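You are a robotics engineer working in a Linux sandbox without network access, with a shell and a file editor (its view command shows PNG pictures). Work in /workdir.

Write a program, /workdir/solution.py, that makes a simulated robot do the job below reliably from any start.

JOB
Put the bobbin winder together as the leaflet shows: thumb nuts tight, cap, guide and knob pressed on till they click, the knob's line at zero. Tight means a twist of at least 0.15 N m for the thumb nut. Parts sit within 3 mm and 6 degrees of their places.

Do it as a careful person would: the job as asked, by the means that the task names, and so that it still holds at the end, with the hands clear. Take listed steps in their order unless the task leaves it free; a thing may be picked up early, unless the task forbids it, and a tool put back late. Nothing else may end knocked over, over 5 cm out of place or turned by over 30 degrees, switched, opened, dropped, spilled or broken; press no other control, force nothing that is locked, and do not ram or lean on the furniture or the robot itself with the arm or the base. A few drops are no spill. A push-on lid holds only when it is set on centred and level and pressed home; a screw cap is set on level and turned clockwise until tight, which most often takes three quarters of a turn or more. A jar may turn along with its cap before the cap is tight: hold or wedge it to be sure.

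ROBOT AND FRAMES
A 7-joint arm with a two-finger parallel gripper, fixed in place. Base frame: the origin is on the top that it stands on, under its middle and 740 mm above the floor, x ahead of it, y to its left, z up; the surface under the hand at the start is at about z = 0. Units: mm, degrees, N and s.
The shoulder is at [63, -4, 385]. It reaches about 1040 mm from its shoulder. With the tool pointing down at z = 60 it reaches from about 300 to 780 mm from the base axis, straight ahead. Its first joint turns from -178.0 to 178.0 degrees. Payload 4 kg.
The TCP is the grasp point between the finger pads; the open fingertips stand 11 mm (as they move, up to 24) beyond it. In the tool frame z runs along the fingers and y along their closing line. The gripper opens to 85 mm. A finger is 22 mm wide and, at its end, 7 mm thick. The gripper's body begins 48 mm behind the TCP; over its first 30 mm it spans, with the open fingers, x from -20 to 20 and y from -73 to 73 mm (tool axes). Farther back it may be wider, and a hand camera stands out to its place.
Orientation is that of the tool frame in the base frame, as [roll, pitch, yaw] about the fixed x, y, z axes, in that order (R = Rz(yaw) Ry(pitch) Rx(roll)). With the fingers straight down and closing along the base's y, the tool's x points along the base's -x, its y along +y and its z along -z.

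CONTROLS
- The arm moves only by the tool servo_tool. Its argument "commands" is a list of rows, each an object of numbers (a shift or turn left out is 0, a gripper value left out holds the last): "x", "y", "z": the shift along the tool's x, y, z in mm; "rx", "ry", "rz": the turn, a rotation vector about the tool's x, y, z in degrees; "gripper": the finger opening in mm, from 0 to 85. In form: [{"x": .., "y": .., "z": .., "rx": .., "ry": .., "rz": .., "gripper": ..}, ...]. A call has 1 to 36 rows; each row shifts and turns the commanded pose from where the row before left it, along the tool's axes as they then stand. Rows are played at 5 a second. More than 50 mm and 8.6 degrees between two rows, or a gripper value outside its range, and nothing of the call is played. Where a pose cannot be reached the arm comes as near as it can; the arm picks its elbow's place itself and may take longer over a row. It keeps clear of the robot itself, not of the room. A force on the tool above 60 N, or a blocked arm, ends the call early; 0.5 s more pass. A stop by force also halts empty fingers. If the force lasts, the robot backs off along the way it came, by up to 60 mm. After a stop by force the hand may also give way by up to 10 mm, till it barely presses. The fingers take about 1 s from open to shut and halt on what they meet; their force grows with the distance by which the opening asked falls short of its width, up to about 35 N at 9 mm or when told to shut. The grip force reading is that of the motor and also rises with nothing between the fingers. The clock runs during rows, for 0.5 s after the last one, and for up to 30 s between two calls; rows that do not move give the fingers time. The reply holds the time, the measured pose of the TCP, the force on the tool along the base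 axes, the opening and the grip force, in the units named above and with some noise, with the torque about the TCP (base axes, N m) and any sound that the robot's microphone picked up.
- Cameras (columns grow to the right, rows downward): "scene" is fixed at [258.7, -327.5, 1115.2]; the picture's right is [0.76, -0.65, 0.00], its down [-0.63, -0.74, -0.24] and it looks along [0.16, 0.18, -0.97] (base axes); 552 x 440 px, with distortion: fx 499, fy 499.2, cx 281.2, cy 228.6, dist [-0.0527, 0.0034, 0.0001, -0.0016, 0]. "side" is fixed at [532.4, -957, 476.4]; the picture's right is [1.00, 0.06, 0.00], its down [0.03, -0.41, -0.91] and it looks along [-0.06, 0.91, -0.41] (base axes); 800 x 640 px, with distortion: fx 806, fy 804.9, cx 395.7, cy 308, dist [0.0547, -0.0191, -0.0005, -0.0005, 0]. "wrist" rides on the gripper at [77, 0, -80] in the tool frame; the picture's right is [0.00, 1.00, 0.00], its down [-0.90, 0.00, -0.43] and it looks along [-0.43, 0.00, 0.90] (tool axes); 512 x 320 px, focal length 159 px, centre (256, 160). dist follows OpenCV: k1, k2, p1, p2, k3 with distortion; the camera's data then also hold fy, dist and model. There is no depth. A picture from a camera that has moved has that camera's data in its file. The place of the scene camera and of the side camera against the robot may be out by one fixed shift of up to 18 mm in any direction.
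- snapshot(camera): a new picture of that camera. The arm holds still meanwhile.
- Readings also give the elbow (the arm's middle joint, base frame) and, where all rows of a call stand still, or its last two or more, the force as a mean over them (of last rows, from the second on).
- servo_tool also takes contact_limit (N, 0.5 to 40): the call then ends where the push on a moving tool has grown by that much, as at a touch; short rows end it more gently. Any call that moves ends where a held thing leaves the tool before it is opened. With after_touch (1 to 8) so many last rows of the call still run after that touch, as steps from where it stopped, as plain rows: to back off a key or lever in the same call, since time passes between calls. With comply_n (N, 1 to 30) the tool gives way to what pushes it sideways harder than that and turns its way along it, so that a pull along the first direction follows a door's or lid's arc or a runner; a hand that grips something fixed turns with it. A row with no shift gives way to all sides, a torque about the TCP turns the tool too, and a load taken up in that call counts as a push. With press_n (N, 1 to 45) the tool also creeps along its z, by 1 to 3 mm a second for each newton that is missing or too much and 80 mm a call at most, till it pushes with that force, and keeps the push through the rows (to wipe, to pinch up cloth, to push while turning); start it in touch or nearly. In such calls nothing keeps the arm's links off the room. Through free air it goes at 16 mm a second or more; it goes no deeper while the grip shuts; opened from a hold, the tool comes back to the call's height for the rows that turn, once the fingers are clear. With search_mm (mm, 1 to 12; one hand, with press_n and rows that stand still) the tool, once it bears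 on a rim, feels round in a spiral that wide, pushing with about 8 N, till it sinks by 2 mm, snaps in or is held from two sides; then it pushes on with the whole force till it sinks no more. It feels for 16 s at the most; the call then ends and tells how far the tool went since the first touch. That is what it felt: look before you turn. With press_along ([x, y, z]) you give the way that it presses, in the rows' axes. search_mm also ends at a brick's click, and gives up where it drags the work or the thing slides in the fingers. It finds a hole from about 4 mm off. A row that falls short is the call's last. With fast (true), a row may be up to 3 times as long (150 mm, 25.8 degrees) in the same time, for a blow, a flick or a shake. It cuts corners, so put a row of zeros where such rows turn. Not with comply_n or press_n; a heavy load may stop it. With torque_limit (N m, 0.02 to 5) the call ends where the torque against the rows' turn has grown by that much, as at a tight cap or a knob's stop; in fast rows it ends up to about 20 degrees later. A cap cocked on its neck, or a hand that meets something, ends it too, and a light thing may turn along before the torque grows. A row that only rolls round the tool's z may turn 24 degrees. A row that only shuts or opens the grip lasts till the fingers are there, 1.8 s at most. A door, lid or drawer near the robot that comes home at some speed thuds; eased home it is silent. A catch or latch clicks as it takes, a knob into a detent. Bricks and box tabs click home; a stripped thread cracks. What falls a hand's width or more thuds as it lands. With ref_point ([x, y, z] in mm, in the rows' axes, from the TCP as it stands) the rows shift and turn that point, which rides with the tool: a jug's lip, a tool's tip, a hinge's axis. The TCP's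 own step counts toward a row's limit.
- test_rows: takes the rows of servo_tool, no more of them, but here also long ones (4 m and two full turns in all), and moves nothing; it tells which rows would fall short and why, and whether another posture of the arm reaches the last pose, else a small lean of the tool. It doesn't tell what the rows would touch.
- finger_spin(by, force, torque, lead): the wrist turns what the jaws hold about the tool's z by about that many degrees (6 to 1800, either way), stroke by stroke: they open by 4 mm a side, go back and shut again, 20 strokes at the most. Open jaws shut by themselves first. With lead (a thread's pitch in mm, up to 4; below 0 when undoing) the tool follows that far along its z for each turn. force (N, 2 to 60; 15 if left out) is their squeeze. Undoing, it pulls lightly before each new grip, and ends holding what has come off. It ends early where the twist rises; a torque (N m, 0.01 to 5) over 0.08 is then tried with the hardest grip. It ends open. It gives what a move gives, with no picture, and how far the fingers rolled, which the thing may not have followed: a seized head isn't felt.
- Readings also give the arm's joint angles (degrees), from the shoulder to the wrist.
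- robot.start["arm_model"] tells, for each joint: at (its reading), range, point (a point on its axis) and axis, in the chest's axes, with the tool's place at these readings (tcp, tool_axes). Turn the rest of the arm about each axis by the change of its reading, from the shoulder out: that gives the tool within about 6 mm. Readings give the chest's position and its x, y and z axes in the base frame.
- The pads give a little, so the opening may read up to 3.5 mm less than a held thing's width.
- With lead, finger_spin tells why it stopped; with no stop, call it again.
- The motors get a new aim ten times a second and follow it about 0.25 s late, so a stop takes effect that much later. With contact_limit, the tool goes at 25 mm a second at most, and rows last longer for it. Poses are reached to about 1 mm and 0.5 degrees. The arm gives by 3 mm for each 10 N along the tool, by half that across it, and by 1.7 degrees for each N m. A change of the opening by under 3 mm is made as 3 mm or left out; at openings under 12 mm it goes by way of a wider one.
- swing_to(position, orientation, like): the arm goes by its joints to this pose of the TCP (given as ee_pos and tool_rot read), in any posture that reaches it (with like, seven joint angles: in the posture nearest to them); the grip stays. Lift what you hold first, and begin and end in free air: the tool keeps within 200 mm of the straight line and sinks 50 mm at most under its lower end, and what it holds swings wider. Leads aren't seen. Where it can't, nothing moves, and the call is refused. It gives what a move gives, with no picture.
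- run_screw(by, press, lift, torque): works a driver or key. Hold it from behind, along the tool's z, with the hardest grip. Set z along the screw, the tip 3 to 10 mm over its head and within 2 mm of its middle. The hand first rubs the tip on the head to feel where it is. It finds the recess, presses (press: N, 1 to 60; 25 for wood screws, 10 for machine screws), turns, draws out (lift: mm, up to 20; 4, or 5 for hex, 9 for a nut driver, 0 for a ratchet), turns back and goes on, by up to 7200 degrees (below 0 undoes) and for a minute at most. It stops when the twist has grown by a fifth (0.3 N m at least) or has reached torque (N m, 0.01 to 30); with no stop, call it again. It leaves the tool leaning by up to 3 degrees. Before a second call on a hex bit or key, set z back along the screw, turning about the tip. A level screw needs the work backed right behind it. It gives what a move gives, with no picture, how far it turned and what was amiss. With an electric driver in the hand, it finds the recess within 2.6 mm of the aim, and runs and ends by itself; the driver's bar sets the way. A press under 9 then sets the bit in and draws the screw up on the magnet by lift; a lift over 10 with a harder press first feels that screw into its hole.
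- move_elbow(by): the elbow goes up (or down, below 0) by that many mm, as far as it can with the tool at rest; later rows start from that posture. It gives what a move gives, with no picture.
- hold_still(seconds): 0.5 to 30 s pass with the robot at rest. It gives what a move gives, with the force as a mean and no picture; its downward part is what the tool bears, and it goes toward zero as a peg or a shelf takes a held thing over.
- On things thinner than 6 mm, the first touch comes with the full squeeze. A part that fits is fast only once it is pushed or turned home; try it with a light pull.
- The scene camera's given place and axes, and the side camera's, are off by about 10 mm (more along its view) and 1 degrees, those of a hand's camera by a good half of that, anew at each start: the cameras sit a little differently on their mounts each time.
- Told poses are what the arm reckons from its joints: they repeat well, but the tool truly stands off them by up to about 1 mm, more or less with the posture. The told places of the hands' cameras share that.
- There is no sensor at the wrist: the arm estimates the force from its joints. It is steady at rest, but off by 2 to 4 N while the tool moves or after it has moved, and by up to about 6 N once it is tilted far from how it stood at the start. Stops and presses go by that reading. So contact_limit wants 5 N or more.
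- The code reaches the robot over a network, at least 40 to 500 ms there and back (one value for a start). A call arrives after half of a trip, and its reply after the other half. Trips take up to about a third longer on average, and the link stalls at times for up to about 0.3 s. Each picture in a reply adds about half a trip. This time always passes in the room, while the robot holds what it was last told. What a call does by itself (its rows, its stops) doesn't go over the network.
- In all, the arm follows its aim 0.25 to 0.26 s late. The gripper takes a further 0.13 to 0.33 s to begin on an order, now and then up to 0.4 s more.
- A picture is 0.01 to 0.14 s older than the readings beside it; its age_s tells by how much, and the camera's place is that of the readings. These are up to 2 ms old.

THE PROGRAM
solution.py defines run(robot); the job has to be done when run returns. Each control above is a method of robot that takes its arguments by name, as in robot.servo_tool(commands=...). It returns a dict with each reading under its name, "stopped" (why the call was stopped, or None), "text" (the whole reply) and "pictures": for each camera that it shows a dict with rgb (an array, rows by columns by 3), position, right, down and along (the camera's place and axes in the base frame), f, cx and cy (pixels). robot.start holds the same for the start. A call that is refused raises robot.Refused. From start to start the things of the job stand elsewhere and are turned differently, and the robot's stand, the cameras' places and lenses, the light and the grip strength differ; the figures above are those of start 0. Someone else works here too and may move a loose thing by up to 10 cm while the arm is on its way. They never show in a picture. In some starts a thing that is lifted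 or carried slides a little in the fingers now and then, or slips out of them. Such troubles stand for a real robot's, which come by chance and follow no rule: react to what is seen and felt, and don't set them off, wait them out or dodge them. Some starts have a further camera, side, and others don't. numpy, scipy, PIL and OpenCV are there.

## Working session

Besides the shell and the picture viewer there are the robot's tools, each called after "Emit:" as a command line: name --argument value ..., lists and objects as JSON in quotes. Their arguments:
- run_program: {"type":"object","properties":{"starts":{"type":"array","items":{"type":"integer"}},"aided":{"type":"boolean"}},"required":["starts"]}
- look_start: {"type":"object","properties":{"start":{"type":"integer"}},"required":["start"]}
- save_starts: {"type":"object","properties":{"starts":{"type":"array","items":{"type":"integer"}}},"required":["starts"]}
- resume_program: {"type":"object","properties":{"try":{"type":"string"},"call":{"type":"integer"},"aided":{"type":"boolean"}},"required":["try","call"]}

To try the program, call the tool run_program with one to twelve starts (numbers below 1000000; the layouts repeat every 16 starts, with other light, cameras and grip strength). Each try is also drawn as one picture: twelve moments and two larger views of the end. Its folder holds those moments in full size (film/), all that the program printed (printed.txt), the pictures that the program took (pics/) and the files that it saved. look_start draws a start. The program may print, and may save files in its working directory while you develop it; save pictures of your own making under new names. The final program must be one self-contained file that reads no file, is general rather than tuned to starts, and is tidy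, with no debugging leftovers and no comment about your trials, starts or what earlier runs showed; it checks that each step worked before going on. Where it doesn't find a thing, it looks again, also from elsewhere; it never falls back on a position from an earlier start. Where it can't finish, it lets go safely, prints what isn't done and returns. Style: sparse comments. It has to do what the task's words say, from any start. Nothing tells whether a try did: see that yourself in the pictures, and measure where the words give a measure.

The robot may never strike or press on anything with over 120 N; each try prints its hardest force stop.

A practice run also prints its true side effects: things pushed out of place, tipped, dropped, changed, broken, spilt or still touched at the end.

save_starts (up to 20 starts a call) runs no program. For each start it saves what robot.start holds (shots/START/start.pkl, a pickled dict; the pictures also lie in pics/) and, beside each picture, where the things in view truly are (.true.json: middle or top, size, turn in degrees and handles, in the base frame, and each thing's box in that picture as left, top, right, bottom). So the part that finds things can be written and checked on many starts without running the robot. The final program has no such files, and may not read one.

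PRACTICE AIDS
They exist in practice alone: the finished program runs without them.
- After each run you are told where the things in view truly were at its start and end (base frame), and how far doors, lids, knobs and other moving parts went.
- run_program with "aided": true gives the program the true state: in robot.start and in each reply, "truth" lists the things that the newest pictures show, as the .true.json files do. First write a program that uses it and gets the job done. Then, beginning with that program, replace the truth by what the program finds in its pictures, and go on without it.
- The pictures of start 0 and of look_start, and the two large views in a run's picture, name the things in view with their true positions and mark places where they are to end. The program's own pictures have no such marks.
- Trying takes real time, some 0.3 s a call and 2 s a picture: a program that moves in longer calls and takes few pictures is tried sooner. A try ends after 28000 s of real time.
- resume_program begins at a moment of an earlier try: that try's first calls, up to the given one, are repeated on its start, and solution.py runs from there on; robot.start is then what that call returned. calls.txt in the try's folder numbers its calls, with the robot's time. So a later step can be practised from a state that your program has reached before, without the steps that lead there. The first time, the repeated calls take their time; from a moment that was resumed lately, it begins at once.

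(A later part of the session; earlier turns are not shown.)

View /workdir/v/a.png

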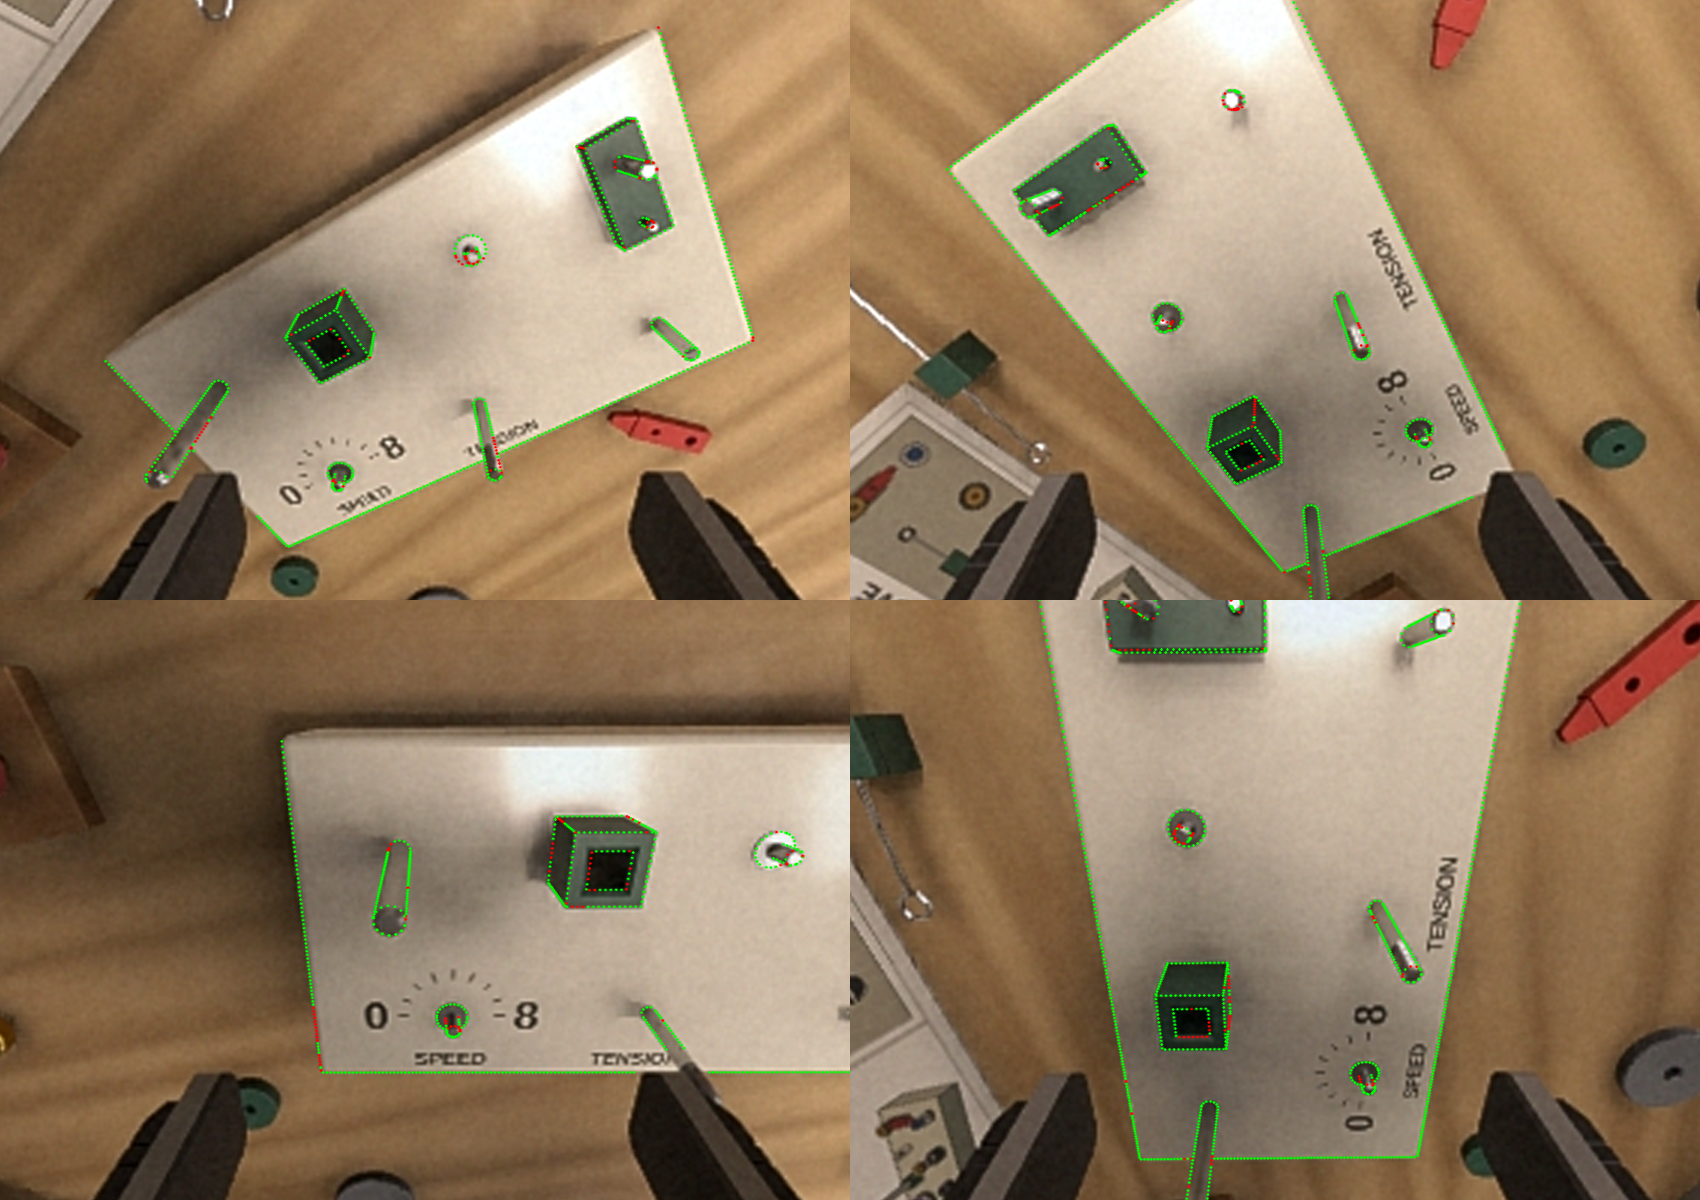

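```bash
cd /workdir && ls -la . src runs v | head -120 && cat src/*.py
```

```text
.:
total 10168
drwxr-xr-x  9 agent agent     4096 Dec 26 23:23 .
drwxr-xr-x 22 root  root      4096 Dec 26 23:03 ..
drwxr-xr-x  2 agent agent     4096 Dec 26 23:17 __pycache__
-rw-r--r--  1 agent agent     2582 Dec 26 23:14 ba.py
-rw-r--r--  1 agent agent 10334313 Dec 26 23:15 ba0.pkl
-rw-r--r--  1 agent agent     2933 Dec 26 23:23 dev.py
-rw-r--r--  1 agent agent      618 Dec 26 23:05 mont.py
drwxr-xr-x  2 agent agent     4096 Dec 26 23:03 pics
-rw-r--r--  1 agent agent      946 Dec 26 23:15 rc.py
drwxr-xr-x  7 agent agent     4096 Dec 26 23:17 runs
drwxr-xr-x 38 agent agent     4096 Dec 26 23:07 shots
-rw-r--r--  1 agent agent     2238 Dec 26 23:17 solution.py
drwxr-xr-x  2 agent agent     4096 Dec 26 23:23 src
drwxr-xr-x  3 agent agent     4096 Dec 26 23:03 start0
-rw-r--r--  1 agent agent     1456 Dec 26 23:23 t1.py
-rw-r--r--  1 agent agent      858 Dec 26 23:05 tr.py
drwxr-xr-x  2 agent agent     4096 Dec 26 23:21 v
-rw-r--r--  1 agent agent     4214 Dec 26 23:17 xl.py

runs:
total 28
drwxr-xr-x 7 agent agent 4096 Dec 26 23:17 .
drwxr-xr-x 9 agent agent 4096 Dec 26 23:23 ..
drwxr-xr-x 3 agent agent 4096 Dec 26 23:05 002_start7
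drwxr-xr-x 4 agent agent 4096 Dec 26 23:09 004_start0
drwxr-xr-x 4 agent agent 4096 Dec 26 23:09 005_start0
drwxr-xr-x 4 agent agent 4096 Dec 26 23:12 006_start0
drwxr-xr-x 4 agent agent 4096 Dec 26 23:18 007_start0

src:
total 28
drwxr-xr-x 2 agent agent 4096 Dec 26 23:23 .
drwxr-xr-x 9 agent agent 4096 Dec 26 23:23 ..
-rw-r--r-- 1 agent agent 1620 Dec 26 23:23 a_base.py
-rw-r--r-- 1 agent agent 5891 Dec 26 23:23 b_shapes.py
-rw-r--r-- 1 agent agent 7809 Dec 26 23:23 d_vision.py

v:
total 8456
drwxr-xr-x 2 agent agent    4096 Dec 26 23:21 .
drwxr-xr-x 9 agent agent    4096 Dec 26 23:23 ..
-rw-r--r-- 1 agent agent 2267502 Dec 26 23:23 a.png
-rw-r--r-- 1 agent agent 1670711 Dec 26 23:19 b.png
-rw-r--r-- 1 agent agent 1558159 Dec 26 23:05 c.png
-rw-r--r-- 1 agent agent 1631450 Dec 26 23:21 scene.png
-rw-r--r-- 1 agent agent 1512297 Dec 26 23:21 wrist.png
"""Assembles the bobbin winder in the order of its leaflet.

Parts are found by fitting their outlines to the hand camera's pictures. Lengths are in mm, angles
in degrees, and poses are 4 x 4 matrices in the base frame unless their name says otherwise.
"""
import itertools

import cv2
import numpy as np
from scipy.optimize import least_squares, linear_sum_assignment
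from scipy.spatial.transform import Rotation

UP = np.array([0.0, 0.0, 1.0])
inv = np.linalg.inv
norm = np.linalg.norm


class Trouble(Exception):
    """A step did not work out."""


def turn(vector):
    return Rotation.from_rotvec(np.radians(vector)).as_matrix()


def turn_of(matrix):
    return Rotation.from_matrix(matrix[:3, :3]).as_rotvec(degrees=True)


def frame(position=(0, 0, 0), rotation=None, yaw=0.0):
    pose = np.eye(4)
    pose[:3, :3] = turn([0, 0, yaw]) if rotation is None else rotation
    pose[:3, 3] = position
    return pose


def shifted(pose, by):
    return frame(pose[:3, 3] + by, pose[:3, :3])


def nudged(pose, step):
    return frame(pose[:3, 3] + step[:3], turn(step[3:]) @ pose[:3, :3])


def apply(pose, points):
    return np.asarray(points, float) @ pose[:3, :3].T + pose[:3, 3]


def heading(vector):
    return np.degrees(np.arctan2(vector[1], vector[0]))


def wrap(angle):
    return (angle + 180) % 360 - 180


def lean_of(pose):
    return np.degrees(np.arccos(np.clip(pose[2, 2], -1, 1)))


def pointing_down(yaw, tilt=0.0):
    """Tool axes with the camera toward yaw, leaning about the closing line; tilt > 0 lifts it."""
    return turn([0, 0, yaw]) @ np.diag([1.0, -1.0, -1.0]) @ turn([0, tilt, 0])
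# ---------------------------------------------------------------- shapes

class Piece:
    """A convex solid between two level rings. edges: 'all', 'outline', 'top outline' or 'none'."""

    def __init__(self, low, high, smooth, edges):
        self.low, self.high, self.smooth, self.edges = low, high, smooth, edges
        sides = np.cross(np.roll(low + high, -1, 0) - low - high, high - low)
        self.normals = np.vstack([sides / norm(sides, axis=1)[:, None], -UP, UP])
        self.offsets = (self.normals * np.vstack([low, low[0], high[0]])).sum(1)
        self.middle = (low + high).mean(0) / 2
        self.radius = norm(np.vstack([low, high]) - self.middle, axis=1).max()

    def segments(self, eye):
        """The edges that show from eye, as starts, ends and whether they lie on the outline."""
        front = self.normals @ eye > self.offsets
        side, before = front[:-2], np.roll(front[:-2], 1)
        groups = [(self.high, np.roll(self.high, -1, 0), side, front[-1], self.edges == 'all'),
                  (self.low, self.high, side, before, self.edges == 'all' and not self.smooth),
                  (self.low, np.roll(self.low, -1, 0), side, front[-2], self.edges == 'all')]
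        for start, end, a, b, creases in groups[:{'none': 0, 'top outline': 1}.get(self.edges, 3)]:
            keep = (a | b) if creases else (a ^ b)
            yield start[keep], end[keep], (a ^ b)[keep]


def circle(radius, z, at=(0, 0), sides=32):
    angles = np.arange(sides) * 2 * np.pi / sides
    return np.c_[at[0] + radius * np.cos(angles), at[1] + radius * np.sin(angles), np.full(sides, z)]


def rectangle(x0, x1, y0, y1, z):
    return np.array([[x0, y0, z], [x1, y0, z], [x1, y1, z], [x0, y1, z]], float)


def lathe(*profile, at=(0, 0), edges='all'):
    return [Piece(circle(r0, z0, at), circle(r1, z1, at), True, edges)
            for (r0, z0), (r1, z1) in zip(profile, profile[1:]) if z1 > z0]


def box(x0, x1, y0, y1, z0, z1, edges='all'):
    return [Piece(rectangle(x0, x1, y0, y1, z0), rectangle(x0, x1, y0, y1, z1), False, edges)]


def along(starts, ends, spacing):
    """Evenly spread points on segments, with the segment that each lies on."""
    lengths = norm(ends - starts, axis=1)
    total = np.cumsum(lengths)
    marks = np.arange(spacing / 2, total[-1], spacing) if len(total) else np.zeros(0)
    index = np.searchsorted(total, marks)
    share = 1 - (total[index] - marks) / lengths[index]
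    return starts[index] + share[:, None] * (ends - starts)[index], index


class Shape:
    """Convex pieces, and closed lines such as the rims of holes on their faces."""

    def __init__(self, pieces, marks=(), spacing=4.0):
        self.pieces, self.marks, self.spacing = pieces, list(marks), spacing
        self.corners = np.vstack([ring for p in pieces for ring in (p.low, p.high)])
        self.middle = (self.corners.min(0) + self.corners.max(0)) / 2
        self.radius = norm(self.corners - self.middle, axis=1).max()
        self._skin = None

    def contour(self, eye, spacing):
        groups = [g for piece in self.pieces for g in piece.segments(eye)]
        groups += [(m, np.roll(m, -1, 0), np.zeros(len(m), bool)) for m in self.marks]
        starts, ends, outline = (np.concatenate(column) for column in zip(*groups))
        points, index = along(starts, ends, spacing)
        tangents = (ends - starts)[index]
        return points, tangents / norm(tangents, axis=1)[:, None], outline[index]

    def hides(self, eye, points, shrink):
        """Which points the shape hides from eye."""
        hidden = np.zeros(len(points), bool)
        rays = points - eye
        lengths = norm(rays, axis=1)
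        for piece in self.pieces:
            miss = norm(np.cross(rays, piece.middle - eye), axis=1) / lengths
            near = np.nonzero((miss < piece.radius - min(shrink, 0)) & ~hidden)[0]
            rate = rays[near] @ piece.normals.T
            cut = (piece.offsets - shrink - piece.normals @ eye) / np.where(rate == 0, 1e-9, rate)
            enter = np.where(rate < 0, cut, 0).max(1)
            hidden[near] = enter < np.minimum(np.where(rate >= 0, cut, 1).min(1), 1)
        return hidden

    def skin(self):
        """Points spread over the surface, for checks of clearance."""
        if self._skin is None:
            points = []
            for p in self.pieces:
                centre = p.high.mean(0)
                rings = [p.low + (p.high - p.low) * s for s in self._steps(norm(p.high[0] - p.low[0]))]
                rings += [p.high + (centre - p.high) * s for s in self._steps(norm(p.high[0] - centre))[1:-1]]
                points += [along(r, np.roll(r, -1, 0), self.spacing)[0] for r in rings]
                points += [] if p.smooth else [p.low, p.high]
            self._skin = np.vstack(points)
        return self._skin

    def _steps(self, length):
        return np.linspace(0, 1, int(length / self.spacing) + 2)


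def fingertip(gap):
    """How far the fingertips stand beyond the TCP at this opening."""
    return np.sqrt(57.1 ** 2 - (gap / 2 - 4.9) ** 2) - 32.2


def hand_boxes(gap):
    """Fingers first, then linkage, body and cameras, as x0, x1, y0, y1, z0, z1 in the tool frame."""
    tip, y, wide = fingertip(gap), gap / 2, 58 + 0.18 * gap
    side = [(-11, 11, y, y + 7, tip - 38, tip), (-9, 9, y + 6, y + 14, tip - 44, tip - 6),
            (-14, 14, y + 1, y + 27, tip - 58, tip - 39),
            (-19, 19, min(y - 2, 10), max(y + 29, wide - 9), -66, tip - 52)]
    boxes = [b for x0, x1, y0, y1, z0, z1 in side
             for b in ((x0, x1, y0, y1, z0, z1), (x0, x1, -y1, -y0, z0, z1))]
    return np.array(boxes + [(-20, 20, -22, 22, -70, -48), (-21, 21, -wide, wide, -98, -62),
                             (-38, 38, -40, 40, -200, -88), (-57, -36, -22, 22, -124, -77),
                             (36, 99, -14, 14, -122, -79), (30, 85, -48, 48, -168, -130)], float)
# ---------------------------------------------------------------- pictures

def camera_pose(picture):
    axes = np.stack([picture['right'], picture['down'], picture['along']], 1)
    return frame(picture['position'], Rotation.from_matrix(axes).as_matrix())


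def sample(image, pixels, border=cv2.BORDER_REPLICATE):
    flat = pixels.reshape(-1, 2).astype(np.float32)
    width = 1024
    grid = np.resize(flat, (len(flat) // width + 1, width, 2))
    values = cv2.remap(image, grid, None, cv2.INTER_LINEAR, borderMode=border)
    return values.reshape(-1, *image.shape[2:])[:len(flat)].reshape(pixels.shape[:-1] + image.shape[2:])


class View:
    """A picture with its camera, and what of the robot stands in front of it."""

    def __init__(self, picture, mount=np.eye(4), tool=None, gap=85.0):
        self.told = camera_pose(picture)
        self.pose = self.told @ mount
        self.tool, self.gap = tool, gap
        self.focal = np.array([picture['f'], picture.get('fy', picture['f'])])
        self.centre = np.array([picture['cx'], picture['cy']]) - 0.5
        self.radial = np.asarray(picture.get('dist', [0, 0]), float)[:2]
        self.rgb = np.asarray(picture['rgb'])[..., :3].astype(np.float32)
        self.size = np.array(self.rgb.shape[1::-1])
        self.smooth = cv2.GaussianBlur(self.rgb, (0, 0), 0.5)
        self.blockers = []
        if tool is not None:
            self.blockers = [(Shape([p for b in hand_boxes(gap)[:10] for p in box(*b)]), tool)]

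    @property
    def eye(self):
        return self.pose[:3, 3]

    def project(self, points):
        local = (points - self.eye) @ self.pose[:3, :3]
        flat = local[..., :2] / np.maximum(local[..., 2:], 1.0)
        if self.radial.any():
            r2 = np.minimum((flat ** 2).sum(-1, keepdims=True), 1.0)
            flat = flat * (1 + self.radial[0] * r2 + self.radial[1] * r2 ** 2)
        return flat * self.focal + self.centre

    def on_level(self, pixels, z):
        """Where the rays through these pixels meet the level z."""
        flat = (np.asarray(pixels, float) - self.centre) / self.focal
        r2 = (flat ** 2).sum(-1, keepdims=True)
        flat = flat / (1 + self.radial[0] * r2 + self.radial[1] * r2 ** 2)
        rays = np.concatenate([flat, np.ones_like(r2)], -1) @ self.pose[:3, :3].T
        return self.eye + rays * (z - self.eye[2]) / np.minimum(rays[..., 2:], -1e-3)

    def grain(self, point):
        """The size of a pixel at this point."""
        return max((point - self.eye) @ self.pose[:3, 2], 1.0) / self.focal[0]

    def shows(self, points, others=(), border=3):
        pixels = self.project(points)
        seen = ((pixels > border) & (pixels < self.size - 1 - border)).all(-1)
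        for shape, pose in self.blockers + list(others):
            back, index = inv(pose), np.nonzero(seen)[0]
            seen[index] = ~shape.hides(apply(back, self.eye), apply(back, points[index]), -1.5)
        return seen


class Outline:
    """The visible edges of a shape in one view."""

    def __init__(self, view, shape, pose, others=(), step=1.5):
        self.view = view
        eye = apply(inv(pose), view.eye)
        points, tangents, outer = shape.contour(eye, step * view.grain(apply(pose, shape.middle)))
        clear = ~shape.hides(eye, points, 0.12)
        points, tangents, outer = points[clear], tangents[clear], outer[clear]
        seen = view.shows(apply(pose, points), others)
        self.share = seen.mean() if len(seen) else 0.0
        self.points, self.outer = points[seen], outer[seen]
        run = self.pixels(pose, tangents[seen] * 0.1) - self.pixels(pose)
        self.normals = run[:, ::-1] * [1, -1] / np.maximum(norm(run, axis=1), 1e-9)[:, None]

    def pixels(self, pose, offset=0.0):
        return self.view.project(apply(pose, self.points + offset))

    def contrast(self, pixels, normals, half):
        a, b = (sample(self.view.smooth, pixels + s * normals) for s in (half, -half))
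        return norm(a - b, axis=-1) / (2 * half) / (norm(a + b, axis=-1) / 2 + 40)

    def strength(self, poses, half=0.9):
        """For each pose, how well edges in the picture back each point up, summed."""
        points = np.einsum('kij,nj->kni', poses[:, :3, :3], self.points) + poses[:, None, :3, 3]
        value = self.contrast(self.view.project(points), self.normals, half)
        return (value / (value + 0.06)).sum(1)

    def find(self, pose, reach):
        """The nearest strong edge across each point: its pixel and a weight, 0 where there is none."""
        offsets = np.arange(-reach - 0.5, reach + 0.51, 0.25)
        base = self.pixels(pose)
        normals = self.normals[:, None]
        value = self.contrast(base[:, None] + offsets[:, None] * normals, normals, 0.6)
        middle = value[:, 2:-2]
        peaks = (middle >= value[:, 1:-3]) & (middle >= value[:, 3:-1]) & (middle > 0.025)
        liked = peaks * middle * np.exp(-(offsets[2:-2] / reach) ** 2)
        rows, best = np.arange(len(base)), liked.argmax(1) + 2
        left, top, right = (value[rows, best + k] for k in (-2, 0, 2))
        fine = np.clip(0.25 * (right - left) / np.maximum(2 * top - left - right, 1e-6), -0.3, 0.3)
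        weight = (liked.max(1) > 0) * top / (top + 0.06)
        return base + (offsets[best] + fine)[:, None] * self.normals, weight

    def misses(self, pose, targets):
        return ((self.pixels(pose) - targets) * self.normals).sum(1)


def outlines(views, shape, pose, others=(), step=1.5):
    found = [Outline(view, shape, pose, others, step) for view in views]
    return [outline for outline in found if len(outline.points) >= 4]


def best_shift(views, shape, pose, shifts, others=(), step=2.5):
    """The shift that lays the shape's edges best on those of the pictures, and its score."""
    lines = outlines(views, shape, pose, others, step)
    if not lines:
        return pose, 0.0
    poses = np.repeat(pose[None], len(shifts), 0)
    poses[:, :3, 3] += shifts
    score = sum(line.strength(poses) for line in lines) / sum(len(line.points) for line in lines)
    return poses[score.argmax()], score.max()


def level_grid(reach, step):
    ticks = np.arange(-(reach // step), reach // step + 1) * step
    return np.array([(x, y, 0) for x in ticks for y in ticks if np.hypot(x, y) <= reach + 1e-6])


def refine(views, shape, pose, slack, others=(), reaches=(2.5, 1.5, 1, 1), axes=np.eye(3), step=1.5):
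    """Fits the pose to the pictures' edges; slack is the leeway of its six freedoms along axes.

    Returns the pose and the share of the edges that were found where they should be.
    """
    basis = np.kron(np.eye(2), axes) * np.asarray(slack, float)
    start, state, quality, lines = pose, np.zeros(6), 0.0, []
    for number, reach in enumerate(reaches):
        if number < 2:
            lines = outlines(views, shape, pose, others, step)
        if not lines:
            break
        targets, weights = zip(*(line.find(pose, reach) for line in lines))
        weight = np.concatenate(weights)

        def misses(values):
            moved = nudged(start, basis @ values)
            return np.concatenate([line.misses(moved, t) for line, t in zip(lines, targets)])

        miss = misses(state)
        slope = np.stack([(misses(state + d) - miss) / 0.01 if s else 0 * miss
                          for d, s in zip(np.eye(6) * 0.01, slack)], 1)
        change = np.zeros(6)
        for _ in range(4):
            w = 2 * weight / (1 + ((miss + slope @ change) / (0.35 * reach)) ** 2)
            change = -np.linalg.solve(slope.T @ (w[:, None] * slope) + np.eye(6), slope.T @ (w * miss) + state)
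        state = state + change
        pose = nudged(start, basis @ state)
        quality = np.mean(np.minimum(weight / 0.5, 1) * np.exp(-((miss + slope @ change) / 0.7) ** 2))
    return pose, quality
```

```bash
cd /workdir && cat xl.py dev.py tr.py mont.py && cat solution.py
```

```text
import numpy as np, cv2, pickle, time, os
from scipy.spatial.transform import Rotation as Ro
np.set_printoptions(precision=2,suppress=True,linewidth=200)
def rotm(rpy): return Ro.from_euler('xyz',rpy,degrees=True).as_matrix()
def rv(v): return Ro.from_rotvec(np.radians(v)).as_matrix()
def down(yaw,tilt=0):
    return rv([0,0,yaw])@np.diag([-1.,1,-1])@rv([0,tilt,0])
CAM=np.array([77.,0,-80]); CAMR=np.array([[0,1,0],[-.9026,0,-.4305],[-.4305,0,.9026]]).T
class X:
    def __init__(s,robot):
        s.r=robot; s.last=robot.start; s.shots=[]
    @property
    def p(s): return np.array(s.last['ee_pos'],float)
    @property
    def R(s): return rotm(s.last['tool_rot'])
    def call(s,name,**k):
        s.last=getattr(s.r,name)(**k); return s.last
    def rows(s,p,R,step=45,ang=8,p0=None,R0=None):
        p0=s.p if p0 is None else p0; R0=s.R if R0 is None else R0
        w=Ro.from_matrix(R0.T@R).as_rotvec(degrees=True)
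        n=int(max(1,np.ceil(np.linalg.norm(p-p0)/step),np.ceil(np.linalg.norm(w)/ang)))
        out=[]
        for i in range(n):
            d=(R0@rv(w*i/n)).T@(p-p0)/n
            out.append(dict(x=d[0],y=d[1],z=d[2],rx=w[0]/n,ry=w[1]/n,rz=w[2]/n))
        return [{k:float(v) for k,v in r.items()} for r in out]
    def go(s,p,R=None,grip=None,step=45,**k):
        p=np.array(p,float); R=s.R if R is None else R
        rows=s.rows(p,R,step)
        if grip is not None: rows[0]['gripper']=grip
        for i in range(0,len(rows),36): s.call('servo_tool',commands=rows[i:i+36],**k)
        e=s.p-p; a=Ro.from_matrix(R.T@s.R).as_rotvec(degrees=True)
        print('go',p,'err',e,a,s.last['stopped'],'F',s.last['contact_force'],'t',s.last['time'])
        return s.last
    def snap(s,tag='',cam='wrist'):
        r=s.r.snapshot(camera=cam); d=dict(s.last); d.update(r); d['tag']=tag; s.shots.append(d); return r['pictures'][cam]
    def save(s,name):
        pickle.dump(s.shots,open(name,'wb'))

class Arm:
    def __init__(s,start):
        m=start['arm_model']; o=np.array(start['chest position'])
        s.at=np.array(m['at']); s.lim=np.array(m['range']); s.pt=np.array(m['point'])+o
        s.ax=np.array(m['axis']); s.ax/=np.linalg.norm(s.ax,axis=1)[:,None]
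        s.tcp=np.array(m['tcp'])+o; s.R=Ro.from_matrix(np.array(m['tool_axes']).T).as_matrix()
    def fk(s,q):
        Rs=Ro.from_rotvec(s.ax*np.radians(q-s.at)[:,None]).as_matrix()
        R=np.eye(3);t=np.zeros(3);P=[];A=[]
        for r,p,a in zip(Rs,s.pt,s.ax):
            P.append(R@p+t);A.append(R@a); t=t+R@(p-r@p); R=R@r
        return R@s.tcp+t,R@s.R,np.array(P),np.array(A)
    def ik(s,p,R,q):
        q=np.array(q,float); free=[0,1,3,4,5,6]
        for i in range(60):
            a,B,P,A=s.fk(q); e=np.r_[(p-a)/300,Ro.from_matrix(R@B.T).as_rotvec()]
            if abs(e).max()<1e-3: return (q+180)%360-180
            J=np.r_[np.cross(A,a-P).T/300,A.T][:,free]
            d=np.linalg.solve(J.T@J+1e-3*np.eye(6),J.T@e); q[free]+=np.degrees(d*min(1,.5/abs(d).max()))
    def best(s,p,R,q0=None):
        w=p-R[:,2]*310; az=np.degrees(np.arctan2(w[1],w[0]-60)); out=[]
        for q3 in (0,25,-25,50,-50):
            q=s.ik(p,R,[az+q3*.5,40,q3,90,0,50,0])
            if q is None: continue
            for qq in (q,(q*[1,1,1,1,1,-1,1]+[0,0,0,0,180,0,180]+180)%360-180):
                m=np.minimum(qq-s.lim[:,0],s.lim[:,1]-qq)
                if m.min()>2: out.append((abs(q3)*.3+(np.maximum(0,20-m)).sum()*2+max(0,20-abs(qq[5]))*2+(0 if q0 is None else abs(qq-q0).max()*.1)+abs(qq[4])*.1,qq))
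        return min(out,key=lambda a:a[0])[1] if out else None
def swing(x,p,R):
    if not hasattr(x,'arm'): x.arm=Arm(x.r.start)
    p=np.array(p,float); q0=np.array(x.last['joint angles']); q=x.arm.best(p,R,q0); t=x.last['time']
    if q is None: print('no ik',p); return False
    try: x.call('swing_to',position=p.tolist(),orientation=Ro.from_matrix(R).as_euler('xyz',degrees=True).tolist(),like=q.tolist())
    except x.r.Refused as e: print('refused',e); return False
    print('swing',p.round(),'dq',abs(q-q0).max().round(),'dist',np.linalg.norm(p-x.arm.fk(q0)[0]).round(),'dt',round(x.last['time']-t,1),'err',x.p-p,'qerr',abs(q-x.last['joint angles']).max().round(1),x.last['stopped'])
    return True
import glob,pickle
import numpy as np, cv2
np.set_printoptions(precision=2,suppress=True,linewidth=200)
def source(): return '\n\n'.join(open(f).read() for f in sorted(glob.glob('/workdir/src/*.py')))
exec(compile(source(),'lib','exec'))
from mont import mont
def draw(view,items,scale=3,crop=None,others=()):
    im=cv2.resize(view.rgb[...,::-1].astype(np.uint8),None,fx=scale,fy=scale,interpolation=cv2.INTER_CUBIC)
    for shape,pose in items:
        o=Outline(view,shape,pose,others,1.5)
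        if not len(o.points): continue
        t,w=o.find(pose,1); m=abs(o.misses(pose,t))
        for u,ww,mm in zip((o.pixels(pose)+.5)*scale-.5,w,m):
            cv2.circle(im,(int(u[0]*16),int(u[1]*16)),12,(0,255,0) if ww>0 and mm<.6 else (0,0,255),-1,cv2.LINE_AA,4)
    if crop is not None:
        u=view.project(np.array(crop[0],float)); h=crop[1]
        im=cv2.getRectSubPix(im,(2*h*scale,2*h*scale),tuple(float(a) for a in (np.round(u)*scale)))
    return im
def fit_dims(make,p0,data,sig=None,reaches=(3,2,1.5,1,1,1),verbose=True):
    """make(params, k)-> (shape,pose) for data item k=(view,others)"""
    names=list(p0); x=np.array([p0[n] for n in names],float); x0=x.copy()
    for reach in reaches:
        A=[];B=[];Wt=[]
        for k,(v,oth) in enumerate(data):
            sh,pose=make(dict(zip(names,x)),k); o=Outline(v,sh,pose,oth,1.5)
            if len(o.points)<4: continue
            t,w=o.find(pose,reach); r=o.misses(pose,t); eye=apply(inv(pose),v.eye)
            def segs(s): return [(p.low,p.high) for p in s.pieces],s.marks
            # express each point by its nearest model segment
            def allsegs(s):
                a=[];b=[]
                for p in s.pieces:
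                    a+=[p.high,p.low,p.low]; b+=[np.roll(p.high,-1,0),p.high,np.roll(p.low,-1,0)]
                for m in s.marks: a.append(m); b.append(np.roll(m,-1,0))
                return np.vstack(a),np.vstack(b)
            a,b=allsegs(sh); d=b-a; s=np.clip(((o.points[:,None]-a)*d).sum(-1)/np.maximum((d*d).sum(-1),1e-9),0,1)
            i=norm(a+s[...,None]*d-o.points[:,None],axis=-1).argmin(1); s=s[np.arange(len(i)),i][:,None]
            J=[]
            for j in range(len(x)):
                y=x.copy(); y[j]+=.05; s2,p2=make(dict(zip(names,y)),k); a,b=allsegs(s2)
                J.append((((v.project(apply(p2,a[i]*(1-s)+b[i]*s))-t)*o.normals).sum(1)-r)/.05)
            A.append(np.array(J).T);B.append(r);Wt.append(w)
        A=np.vstack(A);B=np.concatenate(B);Wt=np.concatenate(Wt); dx=np.zeros(len(x))
        for _ in range(5):
            w=Wt/(1+((B+A@dx)/(.3*reach))**2); H=A.T@(w[:,None]*A)+np.eye(len(x))*.05
            dx=-np.linalg.solve(H,A.T@(w*B)+.05*(x-x0))
        x+=dx
    sd=np.sqrt(np.diag(inv(H)))*.3
    if verbose: print(' '.join(f'{n}={a:.2f}({s:.2f})' for n,a,s in zip(names,x,sd)),'| q %.2f med %.2f'%(np.mean((Wt>0)&(abs(B)<.6)),np.median(abs(B[Wt>0]))))
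    return dict(zip(names,x))
import json,glob,pickle
def things(s):
    out={}
    for f in sorted(glob.glob(f'shots/{s}/pics/*.true.json')):
        for t in json.load(open(f))['things']:
            out[(t['name'],tuple(t['centre']))]=t
    return list(out.values())
if __name__=='__main__':
    from collections import defaultdict
    D=defaultdict(list)
    for s in range(16):
        d=pickle.load(open(f'shots/{s}/start.pkl','rb'))
        print(s,d['ee_pos'],d['tool_rot'],d['joint angles'],d['chest position'],list(d['pictures']))
        for t in things(s): D[t['name']].append((s,t))
    for n,l in D.items():
        print(n, set(tuple(t['size']) for s,t in l), set(t['tilt'] for s,t in l), set(tuple(t['foot_top_z']) for s,t in l), set(k for s,t in l for k in t))
        print('   ',' '.join(f"{s}:({t['centre'][0]:.0f},{t['centre'][1]:.0f},{t['yaw']:.0f})" for s,t in l))
import cv2,sys,numpy as np
def mont(files,out,cols=2,scale=1.0):
    ims=[cv2.imread(f) if isinstance(f,str) else f for f in files]
    ims=[cv2.resize(i,None,fx=scale,fy=scale,interpolation=cv2.INTER_CUBIC if scale>1 else cv2.INTER_AREA) for i in ims]
    h=max(i.shape[0] for i in ims);w=max(i.shape[1] for i in ims)
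    rows=(len(ims)+cols-1)//cols
    M=np.zeros((rows*h,cols*w,3),np.uint8)
    for k,i in enumerate(ims):
        M[k//cols*h:k//cols*h+i.shape[0],k%cols*w:k%cols*w+i.shape[1]]=i
    cv2.imwrite(out,M)
if __name__=='__main__':
    mont(sys.argv[4:],sys.argv[1],int(sys.argv[2]),float(sys.argv[3]))
import sys,os
sys.path.insert(0,'/workdir')
from xl import *
def run(robot):
    x=X(robot)
    swing(x,[420,100,350],down(150))
    for yaw in (90,180):
        swing(x,[520,-450,190],down(yaw+3))
        for g in (85,30):
            x.call('servo_tool',commands=[{'gripper':g}]); x.call('hold_still',seconds=0.5); x.snap('hand',"side")
    # fingertip reach by touching the bench
    swing(x,[480,-380,80],down(140))
    for g in (85,55,30,15,0):
        x.call('servo_tool',commands=[{'gripper':g}])
        x.go([480,-380,32 if g<80 else 22]); x.call('hold_still',seconds=0.5); f0=x.last['contact_force']; x.snap('grip')
        x.call('servo_tool',commands=[{'z':1.}]*16,contact_limit=5); a=(x.last['ee_pos'][2],x.last['contact_force'][2],x.last['stopped'])
        x.call('hold_still',seconds=0.5); print('touch',g,x.last['finger_gap'],f0,a,x.last['ee_pos'],x.last['contact_force'])
        x.call('servo_tool',commands=[{'z':1.}]); print('   +1',x.last['ee_pos'],x.last['contact_force'])
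        x.call('servo_tool',commands=[{'z':1.}]); print('   +1',x.last['ee_pos'],x.last['contact_force'])
        x.call('servo_tool',commands=[{'z':0.}]); print('   +0',x.last['ee_pos'],x.last['contact_force'])
        x.go([480,-380,45])
    x.call('servo_tool',commands=[{'gripper':85}])
    parts={'base':(259,50,10,[170,240]),'pad':(216,-55,9,[160,200]),'lever':(390,-186,10,[165,75]),'cap':(403,-311,18,[90,180]),'collar':(645,-422,10,[60,0]),'bobbin':(566,-261,11,[10,90]),'guide':(655,-256,16,[20,60,100]),'nut2':(741,-163,14,[10,60]),
      'w1':(388,210,27,[20,70]),'d1':(348,254,27,[20,60]),'spring':(93,229,16,[0,200]),'holder':(227,459,42,[100,-10]),'knob':(35,300,20,[20,-20]),'cone':(195,274,100,[20,90]),'mast':(234,380,200,[20,-30]),'bar':(643,-13,27,[125,100])}
    for n,(a,b,h,yaws) in parts.items():
        for k,yaw in enumerate(yaws):
            tilt=-25 if k==0 else 0
            R=down(yaw,tilt); tgt=np.array([a,b,h/2]); p=tgt-R[:,2]*(45+h*.6)
            if n in('mast','cone'): p=tgt+R@[30,0,-(45+h*.6)]
            x.go([x.p[0],x.p[1],max(250,x.p[2])])
            if not swing(x,[p[0],p[1],max(250,p[2])],R): continue
            x.go(p,R); x.call('hold_still',seconds=0.5); x.snap(n)
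    x.save('close.pkl')
```

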